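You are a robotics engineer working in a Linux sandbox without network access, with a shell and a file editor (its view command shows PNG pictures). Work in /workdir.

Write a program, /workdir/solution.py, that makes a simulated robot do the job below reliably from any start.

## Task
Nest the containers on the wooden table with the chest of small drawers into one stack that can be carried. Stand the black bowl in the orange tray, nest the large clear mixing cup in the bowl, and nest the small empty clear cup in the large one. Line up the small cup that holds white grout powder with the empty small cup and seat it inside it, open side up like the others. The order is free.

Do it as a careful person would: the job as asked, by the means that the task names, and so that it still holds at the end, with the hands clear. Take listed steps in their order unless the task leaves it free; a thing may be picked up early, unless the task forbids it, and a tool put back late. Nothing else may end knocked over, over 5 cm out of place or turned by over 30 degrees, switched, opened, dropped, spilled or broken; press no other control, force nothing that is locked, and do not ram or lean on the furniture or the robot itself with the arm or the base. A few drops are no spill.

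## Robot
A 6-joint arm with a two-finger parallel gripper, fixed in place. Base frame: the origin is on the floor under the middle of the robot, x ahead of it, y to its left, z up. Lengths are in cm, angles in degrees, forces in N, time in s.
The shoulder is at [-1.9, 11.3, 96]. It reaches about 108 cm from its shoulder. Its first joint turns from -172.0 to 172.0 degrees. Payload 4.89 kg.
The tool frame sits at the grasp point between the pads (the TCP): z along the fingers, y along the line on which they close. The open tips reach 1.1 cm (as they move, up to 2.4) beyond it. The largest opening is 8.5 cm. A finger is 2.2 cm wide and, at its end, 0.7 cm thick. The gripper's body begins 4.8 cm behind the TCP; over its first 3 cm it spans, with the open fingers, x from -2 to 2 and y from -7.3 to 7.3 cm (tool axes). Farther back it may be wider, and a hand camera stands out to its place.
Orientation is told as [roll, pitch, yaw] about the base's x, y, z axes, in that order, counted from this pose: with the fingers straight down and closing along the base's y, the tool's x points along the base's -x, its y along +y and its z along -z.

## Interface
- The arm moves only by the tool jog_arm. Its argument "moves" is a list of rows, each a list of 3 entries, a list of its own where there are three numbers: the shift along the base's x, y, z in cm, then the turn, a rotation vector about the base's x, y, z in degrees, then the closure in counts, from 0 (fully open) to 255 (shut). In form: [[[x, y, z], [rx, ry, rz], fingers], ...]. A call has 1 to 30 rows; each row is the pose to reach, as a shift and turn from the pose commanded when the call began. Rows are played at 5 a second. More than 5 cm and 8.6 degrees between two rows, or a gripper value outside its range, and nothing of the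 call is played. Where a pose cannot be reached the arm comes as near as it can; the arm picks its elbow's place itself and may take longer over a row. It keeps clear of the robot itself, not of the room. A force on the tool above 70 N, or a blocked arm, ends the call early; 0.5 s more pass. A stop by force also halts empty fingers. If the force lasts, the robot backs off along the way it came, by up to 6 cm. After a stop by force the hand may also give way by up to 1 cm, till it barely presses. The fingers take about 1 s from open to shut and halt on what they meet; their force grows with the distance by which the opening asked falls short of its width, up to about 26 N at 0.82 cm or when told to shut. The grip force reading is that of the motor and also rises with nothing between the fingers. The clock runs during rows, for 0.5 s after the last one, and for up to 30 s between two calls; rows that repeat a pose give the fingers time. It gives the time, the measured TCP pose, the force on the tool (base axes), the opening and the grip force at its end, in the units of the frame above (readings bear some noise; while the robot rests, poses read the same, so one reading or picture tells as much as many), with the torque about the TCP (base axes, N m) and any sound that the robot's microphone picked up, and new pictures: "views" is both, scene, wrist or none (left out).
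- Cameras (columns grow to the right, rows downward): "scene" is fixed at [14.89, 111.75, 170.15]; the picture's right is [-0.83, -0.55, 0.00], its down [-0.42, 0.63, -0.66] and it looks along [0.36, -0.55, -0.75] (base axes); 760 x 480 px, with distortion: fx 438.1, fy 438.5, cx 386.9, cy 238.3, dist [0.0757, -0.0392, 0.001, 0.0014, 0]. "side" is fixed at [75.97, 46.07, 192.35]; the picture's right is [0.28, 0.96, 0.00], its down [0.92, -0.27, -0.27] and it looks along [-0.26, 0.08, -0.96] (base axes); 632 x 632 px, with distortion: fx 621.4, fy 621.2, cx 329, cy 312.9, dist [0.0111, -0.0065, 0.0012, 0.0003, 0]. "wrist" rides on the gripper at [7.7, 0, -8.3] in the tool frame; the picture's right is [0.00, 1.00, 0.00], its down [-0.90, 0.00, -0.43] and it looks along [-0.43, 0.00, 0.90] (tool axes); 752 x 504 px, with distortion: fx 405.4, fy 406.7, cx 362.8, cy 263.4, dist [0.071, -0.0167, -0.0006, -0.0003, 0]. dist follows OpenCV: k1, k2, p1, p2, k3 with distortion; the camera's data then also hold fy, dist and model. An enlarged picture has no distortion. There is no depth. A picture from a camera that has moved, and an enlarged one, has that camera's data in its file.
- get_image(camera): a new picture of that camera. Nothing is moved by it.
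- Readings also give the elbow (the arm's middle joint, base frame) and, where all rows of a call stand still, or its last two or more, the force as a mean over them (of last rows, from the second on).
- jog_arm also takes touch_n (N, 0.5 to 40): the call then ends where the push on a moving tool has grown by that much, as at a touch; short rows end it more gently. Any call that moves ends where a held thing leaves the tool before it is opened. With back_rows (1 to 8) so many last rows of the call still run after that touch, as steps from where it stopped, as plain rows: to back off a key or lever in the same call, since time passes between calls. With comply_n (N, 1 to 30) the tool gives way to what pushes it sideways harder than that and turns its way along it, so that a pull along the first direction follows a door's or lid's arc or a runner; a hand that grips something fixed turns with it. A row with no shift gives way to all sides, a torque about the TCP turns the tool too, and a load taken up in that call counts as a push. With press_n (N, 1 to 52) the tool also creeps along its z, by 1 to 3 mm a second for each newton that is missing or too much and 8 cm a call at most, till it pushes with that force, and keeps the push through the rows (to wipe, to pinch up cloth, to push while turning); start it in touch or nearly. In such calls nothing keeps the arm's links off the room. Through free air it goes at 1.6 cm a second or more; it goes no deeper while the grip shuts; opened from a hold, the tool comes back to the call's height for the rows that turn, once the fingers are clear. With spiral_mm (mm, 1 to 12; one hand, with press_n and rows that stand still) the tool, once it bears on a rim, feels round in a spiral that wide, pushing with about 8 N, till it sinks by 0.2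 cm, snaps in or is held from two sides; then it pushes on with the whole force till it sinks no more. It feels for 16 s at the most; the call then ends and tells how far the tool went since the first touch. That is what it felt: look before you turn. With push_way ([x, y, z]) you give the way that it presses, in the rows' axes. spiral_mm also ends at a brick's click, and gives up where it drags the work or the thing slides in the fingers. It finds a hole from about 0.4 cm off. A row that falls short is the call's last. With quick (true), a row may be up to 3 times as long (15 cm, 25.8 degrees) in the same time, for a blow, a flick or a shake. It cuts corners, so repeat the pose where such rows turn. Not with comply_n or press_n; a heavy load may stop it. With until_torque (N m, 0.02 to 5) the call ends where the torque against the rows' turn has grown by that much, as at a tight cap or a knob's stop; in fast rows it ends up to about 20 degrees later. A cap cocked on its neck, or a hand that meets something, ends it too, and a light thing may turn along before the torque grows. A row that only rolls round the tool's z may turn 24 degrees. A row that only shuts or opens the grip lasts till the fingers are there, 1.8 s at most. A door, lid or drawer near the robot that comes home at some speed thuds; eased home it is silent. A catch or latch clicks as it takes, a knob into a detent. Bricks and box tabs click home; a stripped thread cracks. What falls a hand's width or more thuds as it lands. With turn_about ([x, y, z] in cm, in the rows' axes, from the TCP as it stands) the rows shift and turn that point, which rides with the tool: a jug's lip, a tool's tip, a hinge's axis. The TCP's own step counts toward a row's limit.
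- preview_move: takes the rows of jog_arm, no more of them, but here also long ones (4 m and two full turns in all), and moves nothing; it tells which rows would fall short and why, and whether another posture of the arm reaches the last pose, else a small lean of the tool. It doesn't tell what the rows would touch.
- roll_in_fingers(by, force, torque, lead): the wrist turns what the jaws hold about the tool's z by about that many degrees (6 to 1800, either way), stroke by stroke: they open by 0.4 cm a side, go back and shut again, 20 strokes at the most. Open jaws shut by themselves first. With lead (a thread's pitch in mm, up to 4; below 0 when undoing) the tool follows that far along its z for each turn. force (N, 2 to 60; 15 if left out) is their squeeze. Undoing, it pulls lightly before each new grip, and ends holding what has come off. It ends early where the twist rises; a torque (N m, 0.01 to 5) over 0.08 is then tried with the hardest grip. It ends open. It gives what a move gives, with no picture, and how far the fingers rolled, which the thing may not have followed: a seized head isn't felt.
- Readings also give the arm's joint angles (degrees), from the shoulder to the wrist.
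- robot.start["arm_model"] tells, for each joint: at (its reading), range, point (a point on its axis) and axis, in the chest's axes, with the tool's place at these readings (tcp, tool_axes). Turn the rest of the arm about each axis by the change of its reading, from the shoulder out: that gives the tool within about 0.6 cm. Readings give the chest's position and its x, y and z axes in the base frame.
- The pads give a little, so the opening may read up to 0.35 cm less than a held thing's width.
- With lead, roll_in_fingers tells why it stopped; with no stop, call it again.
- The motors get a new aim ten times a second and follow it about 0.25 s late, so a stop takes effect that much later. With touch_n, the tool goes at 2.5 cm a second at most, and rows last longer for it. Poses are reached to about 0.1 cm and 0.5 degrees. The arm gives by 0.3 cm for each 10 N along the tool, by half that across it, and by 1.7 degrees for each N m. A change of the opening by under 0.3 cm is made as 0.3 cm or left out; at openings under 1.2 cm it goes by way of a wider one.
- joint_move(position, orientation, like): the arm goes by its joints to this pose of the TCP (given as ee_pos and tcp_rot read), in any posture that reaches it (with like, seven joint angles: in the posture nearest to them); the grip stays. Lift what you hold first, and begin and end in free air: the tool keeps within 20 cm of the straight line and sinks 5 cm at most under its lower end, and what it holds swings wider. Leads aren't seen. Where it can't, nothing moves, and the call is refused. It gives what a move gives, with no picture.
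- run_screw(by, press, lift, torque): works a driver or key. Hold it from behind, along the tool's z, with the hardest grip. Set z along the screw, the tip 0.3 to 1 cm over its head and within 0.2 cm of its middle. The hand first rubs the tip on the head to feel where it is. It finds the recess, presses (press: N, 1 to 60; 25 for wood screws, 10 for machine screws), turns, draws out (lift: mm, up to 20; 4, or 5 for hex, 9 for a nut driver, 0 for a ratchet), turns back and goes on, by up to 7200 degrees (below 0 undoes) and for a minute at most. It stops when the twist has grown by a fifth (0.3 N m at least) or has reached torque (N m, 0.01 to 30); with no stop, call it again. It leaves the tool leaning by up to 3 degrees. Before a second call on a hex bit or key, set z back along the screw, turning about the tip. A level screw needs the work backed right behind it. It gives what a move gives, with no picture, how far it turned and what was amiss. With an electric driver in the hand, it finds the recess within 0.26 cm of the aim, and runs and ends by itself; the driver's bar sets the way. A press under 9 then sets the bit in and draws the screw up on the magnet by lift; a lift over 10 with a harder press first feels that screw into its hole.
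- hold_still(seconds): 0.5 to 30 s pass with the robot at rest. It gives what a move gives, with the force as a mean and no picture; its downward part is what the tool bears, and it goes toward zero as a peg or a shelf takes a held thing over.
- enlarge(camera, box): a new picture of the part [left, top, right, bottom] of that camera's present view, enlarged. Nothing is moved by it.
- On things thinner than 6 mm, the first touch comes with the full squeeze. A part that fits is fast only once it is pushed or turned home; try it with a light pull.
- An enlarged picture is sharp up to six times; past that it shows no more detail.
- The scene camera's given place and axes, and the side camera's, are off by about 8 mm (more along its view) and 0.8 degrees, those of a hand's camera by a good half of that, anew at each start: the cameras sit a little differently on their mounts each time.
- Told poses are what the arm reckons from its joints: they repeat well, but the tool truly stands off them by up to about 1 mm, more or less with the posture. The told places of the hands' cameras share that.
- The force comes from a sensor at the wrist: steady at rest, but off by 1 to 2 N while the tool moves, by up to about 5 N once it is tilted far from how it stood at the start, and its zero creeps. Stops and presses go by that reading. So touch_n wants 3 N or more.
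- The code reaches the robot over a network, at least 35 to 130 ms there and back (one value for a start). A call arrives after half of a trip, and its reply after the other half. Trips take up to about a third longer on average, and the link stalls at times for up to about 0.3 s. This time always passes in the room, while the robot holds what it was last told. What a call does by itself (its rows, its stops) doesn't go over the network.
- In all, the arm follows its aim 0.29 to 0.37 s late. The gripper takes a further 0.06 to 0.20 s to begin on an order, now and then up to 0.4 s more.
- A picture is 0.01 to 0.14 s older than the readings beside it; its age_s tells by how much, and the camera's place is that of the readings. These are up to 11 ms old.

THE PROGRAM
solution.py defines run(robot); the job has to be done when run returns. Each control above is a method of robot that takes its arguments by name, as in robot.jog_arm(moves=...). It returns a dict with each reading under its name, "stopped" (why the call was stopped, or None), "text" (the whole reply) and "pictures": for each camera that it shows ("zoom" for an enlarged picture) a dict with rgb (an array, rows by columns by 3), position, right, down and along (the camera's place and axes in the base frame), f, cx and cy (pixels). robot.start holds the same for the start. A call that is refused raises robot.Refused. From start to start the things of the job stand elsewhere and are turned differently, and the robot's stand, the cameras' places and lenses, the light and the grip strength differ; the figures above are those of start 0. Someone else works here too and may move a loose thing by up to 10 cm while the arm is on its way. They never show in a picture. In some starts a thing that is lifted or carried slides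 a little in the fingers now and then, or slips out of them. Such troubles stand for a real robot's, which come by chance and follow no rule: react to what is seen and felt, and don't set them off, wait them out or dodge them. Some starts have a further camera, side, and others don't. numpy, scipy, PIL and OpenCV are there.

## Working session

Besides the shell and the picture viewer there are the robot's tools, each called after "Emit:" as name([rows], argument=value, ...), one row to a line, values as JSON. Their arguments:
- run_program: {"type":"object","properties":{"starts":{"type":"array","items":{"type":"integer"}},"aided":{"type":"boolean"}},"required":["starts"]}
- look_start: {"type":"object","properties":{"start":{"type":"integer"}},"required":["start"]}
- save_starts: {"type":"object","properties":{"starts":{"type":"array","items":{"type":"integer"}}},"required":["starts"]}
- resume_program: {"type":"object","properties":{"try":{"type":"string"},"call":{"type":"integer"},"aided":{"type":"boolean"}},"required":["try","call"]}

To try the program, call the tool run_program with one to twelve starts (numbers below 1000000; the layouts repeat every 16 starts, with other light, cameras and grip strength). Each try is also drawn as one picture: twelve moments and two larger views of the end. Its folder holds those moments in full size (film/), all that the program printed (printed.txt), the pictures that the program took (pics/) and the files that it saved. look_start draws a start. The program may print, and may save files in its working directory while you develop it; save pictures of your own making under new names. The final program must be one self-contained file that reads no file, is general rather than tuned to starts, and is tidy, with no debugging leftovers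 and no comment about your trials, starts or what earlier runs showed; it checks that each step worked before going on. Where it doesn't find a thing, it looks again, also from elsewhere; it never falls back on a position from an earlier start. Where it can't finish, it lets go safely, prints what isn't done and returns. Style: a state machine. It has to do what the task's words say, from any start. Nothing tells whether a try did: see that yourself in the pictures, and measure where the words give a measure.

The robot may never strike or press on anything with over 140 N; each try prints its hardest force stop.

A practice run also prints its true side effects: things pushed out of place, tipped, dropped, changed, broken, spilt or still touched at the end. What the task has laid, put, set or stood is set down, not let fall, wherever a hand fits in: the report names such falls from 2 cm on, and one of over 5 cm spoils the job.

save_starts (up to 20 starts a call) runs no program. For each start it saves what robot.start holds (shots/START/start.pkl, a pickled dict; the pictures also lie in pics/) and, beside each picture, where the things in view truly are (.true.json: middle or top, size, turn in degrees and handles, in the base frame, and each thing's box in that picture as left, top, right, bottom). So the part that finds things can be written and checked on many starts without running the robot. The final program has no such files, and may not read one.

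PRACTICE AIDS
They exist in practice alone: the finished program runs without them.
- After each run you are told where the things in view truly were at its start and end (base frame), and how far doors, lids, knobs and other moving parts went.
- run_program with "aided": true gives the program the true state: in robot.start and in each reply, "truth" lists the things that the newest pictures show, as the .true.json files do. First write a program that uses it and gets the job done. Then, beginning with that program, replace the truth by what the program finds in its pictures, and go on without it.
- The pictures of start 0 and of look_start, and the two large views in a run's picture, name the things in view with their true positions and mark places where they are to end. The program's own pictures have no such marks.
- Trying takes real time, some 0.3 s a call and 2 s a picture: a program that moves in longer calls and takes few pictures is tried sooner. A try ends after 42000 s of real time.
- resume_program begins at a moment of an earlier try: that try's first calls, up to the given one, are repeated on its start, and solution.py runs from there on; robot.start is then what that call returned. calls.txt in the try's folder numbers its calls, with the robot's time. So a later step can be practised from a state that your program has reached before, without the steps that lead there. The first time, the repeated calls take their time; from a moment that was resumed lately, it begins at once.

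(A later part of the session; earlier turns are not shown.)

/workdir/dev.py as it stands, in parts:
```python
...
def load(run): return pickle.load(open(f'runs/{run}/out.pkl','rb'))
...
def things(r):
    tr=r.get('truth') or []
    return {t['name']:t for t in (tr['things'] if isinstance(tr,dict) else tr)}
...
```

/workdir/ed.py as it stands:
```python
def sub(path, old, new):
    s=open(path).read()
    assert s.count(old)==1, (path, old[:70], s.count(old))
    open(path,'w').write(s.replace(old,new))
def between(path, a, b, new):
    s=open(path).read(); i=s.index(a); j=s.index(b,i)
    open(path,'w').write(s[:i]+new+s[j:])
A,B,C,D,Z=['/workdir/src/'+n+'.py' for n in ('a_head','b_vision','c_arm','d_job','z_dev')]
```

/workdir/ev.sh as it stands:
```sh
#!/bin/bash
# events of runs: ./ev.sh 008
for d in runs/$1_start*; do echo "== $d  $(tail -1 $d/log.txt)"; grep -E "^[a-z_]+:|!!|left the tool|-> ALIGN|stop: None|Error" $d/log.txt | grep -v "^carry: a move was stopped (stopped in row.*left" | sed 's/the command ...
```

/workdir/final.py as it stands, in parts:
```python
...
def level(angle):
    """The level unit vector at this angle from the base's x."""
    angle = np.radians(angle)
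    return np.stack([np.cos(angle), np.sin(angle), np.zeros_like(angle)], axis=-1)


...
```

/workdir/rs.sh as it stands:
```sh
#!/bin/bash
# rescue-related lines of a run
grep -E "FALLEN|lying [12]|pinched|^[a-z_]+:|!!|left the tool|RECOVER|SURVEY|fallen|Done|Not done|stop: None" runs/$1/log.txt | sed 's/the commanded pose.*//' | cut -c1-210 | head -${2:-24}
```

Emit:
run_program(starts=[16,17,18,19,20,21,22,23,24,25,26,27], aided=true)

```text
start 16: the program ran to its end; ended at 237 s after 128 calls; force stops 0; side effects: none; picture: runs/022_start16/film.png
truly, at the start (base frame, cm): grout bowl middle [57.7, 72.7, 91.8], turned 138.0 degrees; empty hardware tray middle [41.4, 88.2, 89.2], turned 178.0 degrees; mixing cup middle [64.4, 59.0, 93.0], turned 45.0 degrees; empty paint cup middle [70.5, 48.0, 92.0], turned 76.0 degrees; cup of grout powder middle [80.1, 42.9, 92.0], turned -45.0 degrees
truly, at the end (base frame, cm): grout bowl middle [41.4, 88.3, 92.2], turned 154.0 degrees; empty hardware tray middle [41.5, 88.2, 89.2], turned 178.0 degrees; mixing cup middle [41.5, 88.5, 93.8], turned 69.0 degrees; empty paint cup middle [42.1, 88.6, 93.2], turned 102.0 degrees; cup of grout powder middle [42.1, 88.6, 97.5], turned -7.0 degrees
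truly, parts that move: old hardware drawer slides from 0 (shut) to 160 (open) mm: 0 at the start, 0 to 0 on the way, 0 at the end; tees drawer slides from 0 (shut) to 160 (open) mm: 0 at the start, 0 to 0 on the way, 0 at the end; braces drawer slides from 0 (shut) to 160 (open) mm: 0 at the start, 0 to 0 on the way, 0 at the end; red nuts drawer slides from 0 (shut) to 160 (open) mm: 0 at the start, 0 to 0 on the way, 0 at the end; brass hinges drawer slides from 0 (shut) to 160 (open) mm: 0 at the start, 0 to 0 on the way, 0 at the end; dowels drawer slides from 0 (shut) to 160 (open) mm: 0 at the start, 0 to 0 on the way, 0 at the end; crimp rings drawer slides from 0 (shut) to 160 (open) mm: 0 at the start, 0 to 0 on the way, 0 at the end; black hinges drawer slides from 0 (shut) to 160 (open) mm: 0 at the start, 0 to 0 on the way, 0 at the end
Done: all containers are nested in one stack.

start 17: the program ran to its end; ended at 241 s after 128 calls; force stops 0; side effects: none; picture: runs/022_start17/film.png
truly, at the start (base frame, cm): grout bowl middle [47.7, 74.8, 91.8], turned -64.0 degrees; empty hardware tray middle [37.7, 92.2, 89.2], turned -42.0 degrees; mixing cup middle [65.2, 59.8, 93.0], turned -75.0 degrees; empty paint cup middle [72.3, 49.7, 92.0], turned -45.0 degrees; cup of grout powder middle [80.1, 43.0, 92.0], turned -45.0 degrees
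truly, at the end (base frame, cm): grout bowl middle [37.7, 92.2, 92.2], turned -51.0 degrees; empty hardware tray middle [37.7, 92.1, 89.2], turned -42.0 degrees; mixing cup middle [37.5, 92.0, 93.8], turned -52.0 degrees; empty paint cup middle [38.2, 92.2, 93.2], turned 0.0 degrees; cup of grout powder middle [38.2, 92.2, 97.5], turned -4.0 degrees
truly, parts that move: old hardware drawer slides from 0 (shut) to 160 (open) mm: 0 at the start, 0 to 0 on the way, 0 at the end; tees drawer slides from 0 (shut) to 160 (open) mm: 0 at the start, 0 to 0 on the way, 0 at the end; yellow nuts drawer slides from 0 (shut) to 160 (open) mm: 0 at the start, 0 to 0 on the way, 0 at the end; braces drawer slides from 0 (shut) to 160 (open) mm: 0 at the start, 0 to 0 on the way, 0 at the end; dowels drawer slides from 0 (shut) to 160 (open) mm: 0 at the start, 0 to 0 on the way, 0 at the end; red nuts drawer slides from 0 (shut) to 160 (open) mm: 0 at the start, 0 to 0 on the way, 0 at the end; crimp rings drawer slides from 0 (shut) to 160 (open) mm: 0 at the start, 0 to 0 on the way, 0 at the end; brass hinges drawer slides from 0 (shut) to 160 (open) mm: 0 at the start, 0 to 0 on the way, 0 at the end
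Done: all containers are nested in one stack.

start 18: the program ran to its end; ended at 289 s after 148 calls; force stops 0; side effects: none; picture: runs/022_start18/film.png
truly, at the start (base frame, cm): grout bowl middle [56.0, 66.0, 91.8], turned -45.0 degrees; empty hardware tray middle [36.1, 85.4, 89.2], turned -110.0 degrees; mixing cup middle [64.6, 53.8, 93.0], turned -123.0 degrees; empty paint cup middle [75.9, 46.2, 92.0], turned -45.0 degrees; cup of grout powder middle [83.6, 39.4, 92.0], turned -45.0 degrees
truly, at the end (base frame, cm): grout bowl middle [36.2, 85.4, 92.2], turned -27.0 degrees; empty hardware tray middle [36.1, 85.4, 89.2], turned -110.0 degrees; mixing cup middle [36.3, 85.3, 93.8], turned -98.0 degrees; empty paint cup middle [36.9, 85.2, 93.2], turned -33.0 degrees; cup of grout powder middle [36.9, 85.2, 97.5], turned -3.0 degrees
truly, parts that move: yellow nuts drawer slides from 0 (shut) to 160 (open) mm: 0 at the start, 0 to 0 on the way, 0 at the end; old hardware drawer slides from 0 (shut) to 160 (open) mm: 0 at the start, 0 to 0 on the way, 0 at the end; elbows drawer slides from 0 (shut) to 160 (open) mm: 0 at the start, 0 to 0 on the way, 0 at the end; tees drawer slides from 0 (shut) to 160 (open) mm: 0 at the start, 0 to 0 on the way, 0 at the end; braces drawer slides from 0 (shut) to 160 (open) mm: 0 at the start, 0 to 0 on the way, 0 at the end; dowels drawer slides from 0 (shut) to 160 (open) mm: 0 at the start, 0 to 0 on the way, 0 at the end; red nuts drawer slides from 0 (shut) to 160 (open) mm: 0 at the start, 0 to 0 on the way, 0 at the end; crimp rings drawer slides from 0 (shut) to 160 (open) mm: 0 at the start, 0 to 0 on the way, 0 at the end
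Done: all containers are nested in one stack.

start 19: the program ran to its end; ended at 262 s after 137 calls; force stops 0; side effects: none; picture: runs/022_start19/film.png
truly, at the start (base frame, cm): grout bowl middle [49.0, 66.0, 91.8], turned -45.0 degrees; empty hardware tray middle [32.2, 84.8, 89.2], turned -110.0 degrees; mixing cup middle [61.9, 57.3, 93.0], turned 123.0 degrees; empty paint cup middle [65.6, 44.3, 92.0], turned -118.0 degrees; cup of grout powder middle [76.6, 39.4, 92.0], turned -45.0 degrees
truly, at the end (base frame, cm): grout bowl middle [32.1, 84.8, 92.2], turned -28.0 degrees; empty hardware tray middle [32.2, 84.8, 89.2], turned -110.0 degrees; mixing cup middle [32.0, 84.9, 93.8], turned 150.0 degrees; empty paint cup middle [32.3, 85.0, 93.2], turned -80.0 degrees; cup of grout powder middle [32.3, 85.0, 97.5], turned -1.0 degrees
truly, parts that move: yellow nuts drawer slides from 0 (shut) to 160 (open) mm: 0 at the start, 0 to 0 on the way, 0 at the end; old hardware drawer slides from 0 (shut) to 160 (open) mm: 0 at the start, 0 to 0 on the way, 0 at the end; tees drawer slides from 0 (shut) to 160 (open) mm: 0 at the start, 0 to 0 on the way, 0 at the end; elbows drawer slides from 0 (shut) to 160 (open) mm: 0 at the start, 0 to 0 on the way, 0 at the end; catches drawer slides from 0 (shut) to 160 (open) mm: 0 at the start, 0 to 0 on the way, 0 at the end; nickel hinges drawer slides from 0 (shut) to 160 (open) mm: 0 at the start, 0 to 0 on the way, 0 at the end; braces drawer slides from 0 (shut) to 160 (open) mm: 0 at the start, 0 to 0 on the way, 0 at the end; red nuts drawer slides from 0 (shut) to 160 (open) mm: 0 at the start, 0 to 0 on the way, 0 at the end
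Done: all containers are nested in one stack.

start 20: the program ran to its end; ended at 244 s after 128 calls; force stops 0; side effects: none; picture: runs/022_start20/film.png
truly, at the start (base frame, cm): grout bowl middle [63.1, 66.8, 91.8], turned -18.0 degrees; empty hardware tray middle [42.2, 82.9, 89.2], turned -130.0 degrees; mixing cup middle [70.9, 51.1, 93.0], turned -45.0 degrees; empty paint cup middle [84.6, 47.9, 92.0], turned 81.0 degrees; cup of grout powder middle [87.2, 35.9, 92.0], turned -45.0 degrees
truly, at the end (base frame, cm): grout bowl middle [42.2, 83.0, 92.2], turned 2.0 degrees; empty hardware tray middle [42.2, 83.0, 89.2], turned -130.0 degrees; mixing cup middle [42.2, 83.0, 93.8], turned -17.0 degrees; empty paint cup middle [42.8, 82.7, 93.2], turned 112.0 degrees; cup of grout powder middle [42.8, 82.7, 97.6], turned -3.0 degrees
truly, parts that move: yellow nuts drawer slides from 0 (shut) to 160 (open) mm: 0 at the start, 0 to 0 on the way, 0 at the end; old hardware drawer slides from 0 (shut) to 160 (open) mm: 0 at the start, 0 to 0 on the way, 0 at the end; elbows drawer slides from 0 (shut) to 160 (open) mm: 0 at the start, 0 to 0 on the way, 0 at the end; tees drawer slides from 0 (shut) to 160 (open) mm: 0 at the start, 0 to 0 on the way, 0 at the end; dowels drawer slides from 0 (shut) to 160 (open) mm: 0 at the start, 0 to 0 on the way, 0 at the end; braces drawer slides from 0 (shut) to 160 (open) mm: 0 at the start, 0 to 0 on the way, 0 at the end; crimp rings drawer slides from 0 (shut) to 160 (open) mm: 0 at the start, 0 to 0 on the way, 0 at the end; red nuts drawer slides from 0 (shut) to 160 (open) mm: 0 at the start, 0 to 0 on the way, 0 at the end
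Done: all containers are nested in one stack.

start 21: the program ran to its end; ended at 242 s after 128 calls; force stops 0; side effects: none; picture: runs/022_start21/film.png
truly, at the start (base frame, cm): grout bowl middle [58.2, 68.9, 91.8], turned -150.0 degrees; empty hardware tray middle [42.1, 79.3, 89.2], turned -128.0 degrees; mixing cup middle [75.9, 55.6, 93.0], turned -147.0 degrees; empty paint cup middle [81.0, 43.2, 92.0], turned 151.0 degrees; cup of grout powder middle [87.2, 35.9, 92.0], turned -45.0 degrees
truly, at the end (base frame, cm): grout bowl middle [42.1, 79.4, 92.2], turned -162.0 degrees; empty hardware tray middle [42.1, 79.3, 89.2], turned -128.0 degrees; mixing cup middle [42.2, 79.7, 93.8], turned -115.0 degrees; empty paint cup middle [42.8, 79.7, 93.2], turned -169.0 degrees; cup of grout powder middle [42.8, 79.7, 97.5], turned -9.0 degrees
truly, parts that move: old hardware drawer slides from 0 (shut) to 160 (open) mm: 0 at the start, 0 to 0 on the way, 0 at the end; yellow nuts drawer slides from 0 (shut) to 160 (open) mm: 0 at the start, 0 to 0 on the way, 0 at the end; tees drawer slides from 0 (shut) to 160 (open) mm: 0 at the start, 0 to 0 on the way, 0 at the end; elbows drawer slides from 0 (shut) to 160 (open) mm: 0 at the start, 0 to 0 on the way, 0 at the end; braces drawer slides from 0 (shut) to 160 (open) mm: 0 at the start, 0 to 0 on the way, 0 at the end; red nuts drawer slides from 0 (shut) to 160 (open) mm: 0 at the start, 0 to 0 on the way, 0 at the end; dowels drawer slides from 0 (shut) to 160 (open) mm: 0 at the start, 0 to 0 on the way, 0 at the end; brass hinges drawer slides from 0 (shut) to 160 (open) mm: 0 at the start, 0 to 0 on the way, 0 at the end
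Done: all containers are nested in one stack.

start 22: the program ran to its end; ended at 251 s after 128 calls; force stops 0; side effects: none; picture: runs/022_start22/film.png
truly, at the start (base frame, cm): grout bowl middle [49.0, 66.0, 91.8], turned -45.0 degrees; empty hardware tray middle [32.8, 86.1, 89.2], turned 72.0 degrees; mixing cup middle [60.3, 54.7, 93.0], turned -45.0 degrees; empty paint cup middle [73.6, 51.3, 92.0], turned 15.0 degrees; cup of grout powder middle [76.6, 39.4, 92.0], turned -45.0 degrees
truly, at the end (base frame, cm): grout bowl middle [32.8, 86.2, 92.2], turned -28.0 degrees; empty hardware tray middle [32.8, 86.1, 89.2], turned 72.0 degrees; mixing cup middle [32.7, 86.3, 93.8], turned -19.0 degrees; empty paint cup middle [33.4, 86.4, 93.2], turned 50.0 degrees; cup of grout powder middle [33.4, 86.4, 97.5], turned -2.0 degrees
truly, parts that move: yellow nuts drawer slides from 0 (shut) to 160 (open) mm: 0 at the start, 0 to 0 on the way, 0 at the end; old hardware drawer slides from 0 (shut) to 160 (open) mm: 0 at the start, 0 to 0 on the way, 0 at the end; tees drawer slides from 0 (shut) to 160 (open) mm: 0 at the start, 0 to 0 on the way, 0 at the end; elbows drawer slides from 0 (shut) to 160 (open) mm: 0 at the start, 0 to 0 on the way, 0 at the end; catches drawer slides from 0 (shut) to 160 (open) mm: 0 at the start, 0 to 0 on the way, 0 at the end; nickel hinges drawer slides from 0 (shut) to 160 (open) mm: 0 at the start, 0 to 0 on the way, 0 at the end; braces drawer slides from 0 (shut) to 160 (open) mm: 0 at the start, 0 to 0 on the way, 0 at the end; red nuts drawer slides from 0 (shut) to 160 (open) mm: 0 at the start, 0 to 0 on the way, 0 at the end
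Done: all containers are nested in one stack.

start 23: the program ran to its end; ended at 270 s after 139 calls; force stops 0; side effects: none; picture: runs/022_start23/film.png
truly, at the start (base frame, cm): grout bowl middle [47.2, 67.0, 91.8], turned -47.0 degrees; empty hardware tray middle [33.8, 85.7, 89.2], turned -163.0 degrees; mixing cup middle [62.9, 57.5, 93.0], turned -27.0 degrees; empty paint cup middle [68.8, 46.2, 92.0], turned -45.0 degrees; cup of grout powder middle [76.6, 39.4, 92.0], turned -45.0 degrees
truly, at the end (base frame, cm): grout bowl middle [34.0, 85.7, 92.2], turned -34.0 degrees; empty hardware tray middle [33.8, 85.7, 89.2], turned -163.0 degrees; mixing cup middle [33.8, 85.7, 93.8], turned 7.0 degrees; empty paint cup middle [34.5, 85.9, 93.2], turned -15.0 degrees; cup of grout powder middle [34.5, 85.9, 97.6], turned -2.0 degrees
truly, parts that move: yellow nuts drawer slides from 0 (shut) to 160 (open) mm: 0 at the start, 0 to 0 on the way, 0 at the end; old hardware drawer slides from 0 (shut) to 160 (open) mm: 0 at the start, 0 to 0 on the way, 0 at the end; tees drawer slides from 0 (shut) to 160 (open) mm: 0 at the start, 0 to 0 on the way, 0 at the end; elbows drawer slides from 0 (shut) to 160 (open) mm: 0 at the start, 0 to 0 on the way, 0 at the end; catches drawer slides from 0 (shut) to 160 (open) mm: 0 at the start, 0 to 0 on the way, 0 at the end; nickel hinges drawer slides from 0 (shut) to 160 (open) mm: 0 at the start, 0 to 0 on the way, 0 at the end; braces drawer slides from 0 (shut) to 160 (open) mm: 0 at the start, 0 to 0 on the way, 0 at the end; red nuts drawer slides from 0 (shut) to 160 (open) mm: 0 at the start, 0 to 0 on the way, 0 at the end
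Done: all containers are nested in one stack.

start 24: the program crashed; ended at 666 s after 310 calls; force stops 0; side effects: empty cup tipped; picture: runs/022_start24/film.png
truly, at the start (base frame, cm): grout bowl middle [62.6, 66.2, 91.8], turned 158.0 degrees; empty hardware tray middle [43.1, 83.4, 89.2], turned -75.0 degrees; mixing cup middle [67.4, 47.9, 93.0], turned 132.0 degrees; empty paint cup middle [79.8, 51.2, 92.0], turned -30.0 degrees; cup of grout powder middle [87.2, 35.9, 92.0], turned -45.0 degrees
truly, at the end (base frame, cm): grout bowl middle [43.0, 82.9, 92.2], turned 175.0 degrees; empty hardware tray middle [43.0, 83.4, 89.2], turned -75.0 degrees; mixing cup middle [43.0, 83.0, 93.8], turned 160.0 degrees; empty paint cup middle [62.0, 82.3, 91.3], turned 47.0 degrees; cup of grout powder middle [87.2, 35.9, 92.0], turned -45.0 degrees
truly, parts that move: yellow nuts drawer slides from 0 (shut) to 160 (open) mm: 0 at the start, 0 to 0 on the way, 0 at the end; old hardware drawer slides from 0 (shut) to 160 (open) mm: 0 at the start, 0 to 0 on the way, 0 at the end; elbows drawer slides from 0 (shut) to 160 (open) mm: 0 at the start, 0 to 0 on the way, 0 at the end; tees drawer slides from 0 (shut) to 160 (open) mm: 0 at the start, 0 to 0 on the way, 0 at the end; dowels drawer slides from 0 (shut) to 160 (open) mm: 0 at the start, 0 to 0 on the way, 0 at the end; braces drawer slides from 0 (shut) to 160 (open) mm: 0 at the start, 0 to 0 on the way, 0 at the end; crimp rings drawer slides from 0 (shut) to 160 (open) mm: 0 at the start, 0 to 0 on the way, 0 at the end; red nuts drawer slides from 0 (shut) to 160 (open) mm: 0 at the start, 0 to 0 on the way, 0 at the end
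GRASP_FALLEN  (call 310, t=666)
Traceback (most recent call last):
  File "solution.py", line 1337, in run
    try: _INJ(j,robot) if '_INJ' in globals() else j.run()
                                                   ~~~~~^^
  File "solution.py", line 833, in run
    state = getattr(self, state.name.lower())()
  File "solution.py", line 1329, in g
    try: return f(self)
                ~^^^^^^
  File "solution.py", line 1290, in g
    if after: after(self,r)
              ~~~~~^^^^^^^^
  File "solution.py", line 1299, in <lambda>
    'grasp_fallen':lambda j,r:print('    pinched',_cmp(j.kind,j.arm.pose.to_base(j.held)),'w',j.arm.opening,j.arm.reply['gripper_force'],j.rescue.openings,'z',_f(j.arm.pose.axes[:,2]),'x',_f(j.arm.pose.axes[:,0])),'check_stack':_sk,
                                                              ~~~~~~~~~~~~~~~~~~^^^^^^^^
  File "solution.py", line 515, in to_base
    return replace(seen, foot=self.place + self.axes @ seen.foot, axis=self.axes @ seen.axis)
                                                       ^^^^^^^^^
AttributeError: 'NoneType' object has no attribute 'foot'

start 25: the program ran to its end; ended at 242 s after 128 calls; force stops 0; side effects: none; picture: runs/022_start25/film.png
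truly, at the start (base frame, cm): grout bowl middle [50.4, 69.8, 91.8], turned 36.0 degrees; empty hardware tray middle [31.5, 87.0, 89.2], turned -91.0 degrees; mixing cup middle [57.3, 53.8, 93.0], turned -24.0 degrees; empty paint cup middle [66.0, 44.6, 92.0], turned -164.0 degrees; cup of grout powder middle [76.5, 39.4, 92.0], turned -45.0 degrees
truly, at the end (base frame, cm): grout bowl middle [31.6, 87.1, 92.2], turned 54.0 degrees; empty hardware tray middle [31.5, 87.0, 89.2], turned -91.0 degrees; mixing cup middle [31.6, 87.2, 93.8], turned 3.0 degrees; empty paint cup middle [31.9, 87.8, 93.2], turned -125.0 degrees; cup of grout powder middle [31.9, 87.8, 97.5], turned 0.0 degrees
truly, parts that move: yellow nuts drawer slides from 0 (shut) to 160 (open) mm: 0 at the start, 0 to 0 on the way, 0 at the end; old hardware drawer slides from 0 (shut) to 160 (open) mm: 0 at the start, 0 to 0 on the way, 0 at the end; tees drawer slides from 0 (shut) to 160 (open) mm: 0 at the start, 0 to 0 on the way, 0 at the end; elbows drawer slides from 0 (shut) to 160 (open) mm: 0 at the start, 0 to 0 on the way, 0 at the end; catches drawer slides from 0 (shut) to 160 (open) mm: 0 at the start, 0 to 0 on the way, 0 at the end; nickel hinges drawer slides from 0 (shut) to 160 (open) mm: 0 at the start, 0 to 0 on the way, 0 at the end; braces drawer slides from 0 (shut) to 160 (open) mm: 0 at the start, 0 to 0 on the way, 0 at the end; dowels drawer slides from 0 (shut) to 160 (open) mm: 0 at the start, 0 to 0 on the way, 0 at the end
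Done: all containers are nested in one stack.

start 26: the program ran to its end; ended at 248 s after 128 calls; force stops 0; side effects: none; picture: runs/022_start26/film.png
truly, at the start (base frame, cm): grout bowl middle [52.4, 64.4, 91.8], turned 93.0 degrees; empty hardware tray middle [34.0, 81.8, 89.2], turned -114.0 degrees; mixing cup middle [60.3, 47.6, 93.0], turned -45.0 degrees; empty paint cup middle [70.8, 41.7, 92.0], turned -23.0 degrees; cup of grout powder middle [76.5, 32.4, 92.0], turned -45.0 degrees
truly, at the end (base frame, cm): grout bowl middle [34.0, 82.0, 92.2], turned 114.0 degrees; empty hardware tray middle [34.1, 81.7, 89.2], turned -114.0 degrees; mixing cup middle [33.9, 81.9, 93.8], turned -15.0 degrees; empty paint cup middle [34.5, 81.8, 93.2], turned 10.0 degrees; cup of grout powder middle [34.5, 81.8, 97.5], turned 1.0 degrees
truly, parts that move: yellow nuts drawer slides from 0 (shut) to 160 (open) mm: 0 at the start, 0 to 0 on the way, 0 at the end; elbows drawer slides from 0 (shut) to 160 (open) mm: 0 at the start, 0 to 0 on the way, 0 at the end; old hardware drawer slides from 0 (shut) to 160 (open) mm: 0 at the start, 0 to 0 on the way, 0 at the end; tees drawer slides from 0 (shut) to 160 (open) mm: 0 at the start, 0 to 0 on the way, 0 at the end; red nuts drawer slides from 0 (shut) to 160 (open) mm: 0 at the start, 0 to 0 on the way, 0 at the end; nickel hinges drawer slides from 0 (shut) to 160 (open) mm: 0 at the start, 0 to 0 on the way, 0 at the end; braces drawer slides from 0 (shut) to 160 (open) mm: 0 at the start, 0 to 0 on the way, 0 at the end; catches drawer slides from 0 (shut) to 160 (open) mm: 0 at the start, 0 to 0 on the way, 0 at the end
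Done: all containers are nested in one stack.

start 27: the program ran to its end; ended at 242 s after 128 calls; force stops 0; side effects: none; picture: runs/022_start27/film.png
truly, at the start (base frame, cm): grout bowl middle [49.0, 66.0, 91.8], turned -45.0 degrees; empty hardware tray middle [38.8, 82.5, 89.2], turned 161.0 degrees; mixing cup middle [60.3, 54.7, 93.0], turned -45.0 degrees; empty paint cup middle [72.9, 51.0, 92.0], turned 70.0 degrees; cup of grout powder middle [76.6, 39.4, 92.0], turned -45.0 degrees
truly, at the end (base frame, cm): grout bowl middle [38.8, 82.6, 92.2], turned -31.0 degrees; empty hardware tray middle [38.8, 82.5, 89.2], turned 161.0 degrees; mixing cup middle [38.8, 83.4, 93.8], turned -13.0 degrees; empty paint cup middle [39.3, 83.7, 93.2], turned 97.0 degrees; cup of grout powder middle [39.4, 83.7, 97.5], turned -6.0 degrees
truly, parts that move: old hardware drawer slides from 0 (shut) to 160 (open) mm: 0 at the start, 0 to 0 on the way, 0 at the end; yellow nuts drawer slides from 0 (shut) to 160 (open) mm: 0 at the start, 0 to 0 on the way, 0 at the end; tees drawer slides from 0 (shut) to 160 (open) mm: 0 at the start, 0 to 0 on the way, 0 at the end; catches drawer slides from 0 (shut) to 160 (open) mm: 0 at the start, 0 to 0 on the way, 0 at the end; elbows drawer slides from 0 (shut) to 160 (open) mm: 0 at the start, 0 to 0 on the way, 0 at the end; nickel hinges drawer slides from 0 (shut) to 160 (open) mm: 0 at the start, 0 to 0 on the way, 0 at the end; braces drawer slides from 0 (shut) to 160 (open) mm: 0 at the start, 0 to 0 on the way, 0 at the end; red nuts drawer slides from 0 (shut) to 160 (open) mm: 0 at the start, 0 to 0 on the way, 0 at the end
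Done: all containers are nested in one stack.
```

```bash
cd /workdir; ./ev.sh 022 6; grep -n -m1 -B16 "^GRASP_FALLEN" runs/022_start24/log.txt | sed 's/the commanded pose.*//' | cut -c1-170; ./rs.sh 022_start24 14
```

```text
== runs/022_start16  Done: all containers are nested in one stack.
== runs/022_start17  Done: all containers are nested in one stack.
== runs/022_start18  Done: all containers are nested in one stack.
   call 85 stop: stopped in row 17: the held thing left the tool; 
== runs/022_start19  Done: all containers are nested in one stack.
   !! moved grout bowl [49.0, 66.0, 91.8] -> [53.0, 70.6, 91.8] tilt 0 call 23
grasp: the black bowl has moved
== runs/022_start20  Done: all containers are nested in one stack.
== runs/022_start21  Done: all containers are nested in one stack.
== runs/022_start22  Done: all containers are nested in one stack.
== runs/022_start23  Done: all containers are nested in one stack.
   !! moved empty paint cup [68.8, 46.2, 92.0] -> [61.7, 48.5, 92.0] tilt 0 call 77
grasp: the small empty cup has moved
== runs/022_start24  GRASP_FALLEN  (call 310, t=666)
   !! moved grout bowl [62.6, 66.2, 91.8] -> [67.9, 67.3, 91.8] tilt 0 call 23
grasp: the black bowl has moved
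   call 92 stop: stopped in row 6: the held thing left the tool; 
   call 112 stop: stopped in row 8: the held thing left the tool; 
grasp_fallen: no grip on the fallen small empty cup is within reach
grasp_fallen: no grip on the fallen small empty cup is within reach
== runs/022_start25  Done: all containers are nested in one stack.
== runs/022_start26  Done: all containers are nested in one stack.
== runs/022_start27  Done: all containers are nested in one stack.
78-    again small empty cup sup 0.42 foot [79.79 51.17 87.97] tilt 0.0 | err [0.09 -0.03 -0.03] true tilt 0 shift 0.07
79-    Grip(side=1, tilt=30, swing=3, final_swing=3) width 0.72 force 37.6
80-CARRY  (call 107, t=204)
81-    held small empty cup sup 0.48 foot [79.73 51.25 91.02] tilt 0.8 | err [-0.02 0.06 -0.08] true tilt 1 in tool [-3.59 2.70 7.49] w 0.72 depth 2.02
82-    held small empty cup sup 0.52 foot [64.00 70.13 90.93] tilt 0.5 | err [0.00 -0.03 -0.07] true tilt 1 in tool [-3.64 2.75 7.47] w 0.72 depth 1.99
83-   call 112 stop: stopped in row 8: the held thing left the tool; 
84-carry: a move was stopped (stopped in row 8: the held thing left the tool; 
85-RECOVER  (call 112, t=214)
86-CHECK_STACK  (call 114, t=218)
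87-    tray sup 0.40 foot [42.74 83.05 87.97] tilt 0.0 | err [-0.26 -0.35 0.02] true tilt 0
88-    black bowl sup 0.81 foot [43.05 82.96 88.35] tilt 0.0 | err [0.05 0.06 -0.05] true tilt 0
89-    large cup sup 0.76 foot [43.13 83.00 88.85] tilt 0.0 | err [0.13 0.00 0.05] true tilt 0
90-LOCATE  (call 118, t=224)
91-SURVEY  (call 120, t=227)
92-    cup of powder sup 0.61 foot [87.24 35.88 87.97] tilt 0.0 | err [0.04 -0.02 -0.03] true tilt 0
93-    fallen small empty cup sup 0.60 foot [64.26 79.09 90.96] tilt 85.0 | err [0.04 0.10 0.01] true tilt 85 yaw 124
94:GRASP_FALLEN  (call 130, t=242)
   !! moved grout bowl [62.6, 66.2, 91.8] -> [67.9, 67.3, 91.8] tilt 0 call 23
grasp: the black bowl has moved
RECOVER  (call 24, t=54)
   call 92 stop: stopped in row 6: the held thing left the tool; 
carry: a move was stopped (stopped in row 6: the held thing left the tool; 
RECOVER  (call 92, t=176)
   call 112 stop: stopped in row 8: the held thing left the tool; 
carry: a move was stopped (stopped in row 8: the held thing left the tool; 
RECOVER  (call 112, t=214)
SURVEY  (call 120, t=227)
    fallen small empty cup sup 0.60 foot [64.26 79.09 90.96] tilt 85.0 | err [0.04 0.10 0.01] true tilt 85 yaw 124
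GRASP_FALLEN  (call 130, t=242)
    lying 2 small empty cup sup 0.59 foot [64.24 79.03 90.96] tilt 85.0 | err [0.04 0.05 0.01] true tilt 85 yaw 124
grasp_fallen: no grip on the fallen small empty cup is within reach
```

```bash
cd /workdir && python3 - <<'E'
from ed import *
sub(Z,"'grasp_fallen':lambda j,r:print(","'grasp_fallen':lambda j,r:j.held and print(")
E
python3 dev.py 022_start24 130 135; grep drawers runs/022_start24/log.txt; cat > t15.py <<'E'
from dev import *
D=load('022_start24'); T={}
for e in D['log'][:135]: T.update(things(e[3]))
n=level(45.);a=level(135.)
for k,t in T.items():
    c=np.array(t['centre'])
    if c[2]<110: print(k,'n %.1f al %.1f z %.1f'%(c@n,c@a,c[2]),t.get('size'),{q:v for q,v in t.items() if 'handle' in q})
E
python3 t15.py | cut -c1-230
```

```text
    mount [-0.12 0.05 0.67 -0.18 -0.30 -0.45] table 87.97 drawers [-0.71 -0.71 -0.00] 16.4
grout bowl n 89.0 al 28.2 z 92.2 [15.0, 14.6, 7.6] {}
empty hardware tray n 89.4 al 28.6 z 89.2 [16.0, 13.0, 2.5] {}
mixing cup n 89.1 al 28.3 z 93.8 [10.0, 9.8, 10.0] {}
empty paint cup n 102.0 al 14.4 z 91.3 [7.4, 7.2, 8.0] {}
cup of grout powder n 87.0 al -36.3 z 92.0 [7.4, 7.2, 8.0] {}
elbows drawer n 118.7 al 0.5 z 108.4 None {'handles': [[75.0, 75.7, 108.2]]}
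tees drawer n 118.8 al -16.5 z 108.4 None {'handles': [[87.0, 63.7, 108.2]]}
worktop sample n 85.8 al 49.0 z 89.0 [10.0, 10.0, 2.0] {}
dowels drawer n 118.8 al 34.5 z 108.4 None {'handles': [[51.0, 99.8, 108.2]]}
braces drawer n 118.8 al 17.5 z 108.4 None {'handles': [[63.0, 87.8, 108.2]]}
black hinges drawer n 118.8 al 34.5 z 99.9 None {'handles': [[51.0, 99.8, 99.6]]}
brass hinges drawer n 118.8 al 17.5 z 99.9 None {'handles': [[63.0, 87.8, 99.6]]}
black knobs drawer n 118.8 al 34.5 z 91.4 None {'handles': [[51.0, 99.8, 91.2]]}
brass knobs drawer n 118.8 al 17.5 z 91.4 None {'handles': [[63.0, 87.8, 91.2]]}
nickel hinges drawer n 118.7 al 0.5 z 99.9 None {'handles': [[75.0, 75.7, 99.6]]}
nickel knobs drawer n 118.7 al 0.5 z 91.4 None {'handles': [[75.0, 75.7, 91.2]]}
catches drawer n 118.8 al -16.5 z 99.9 None {'handles': [[87.0, 63.7, 99.6]]}
spare drawer n 118.8 al -16.5 z 91.4 None {'handles': [[87.0, 63.7, 91.2]]}
cabinet knob n 118.9 al 0.7 z 90.9 [3.1, 3.1, 2.7] {}
cabinet hinge n 122.3 al 3.7 z 98.6 [5.6, 4.6, 1.1] {}
```

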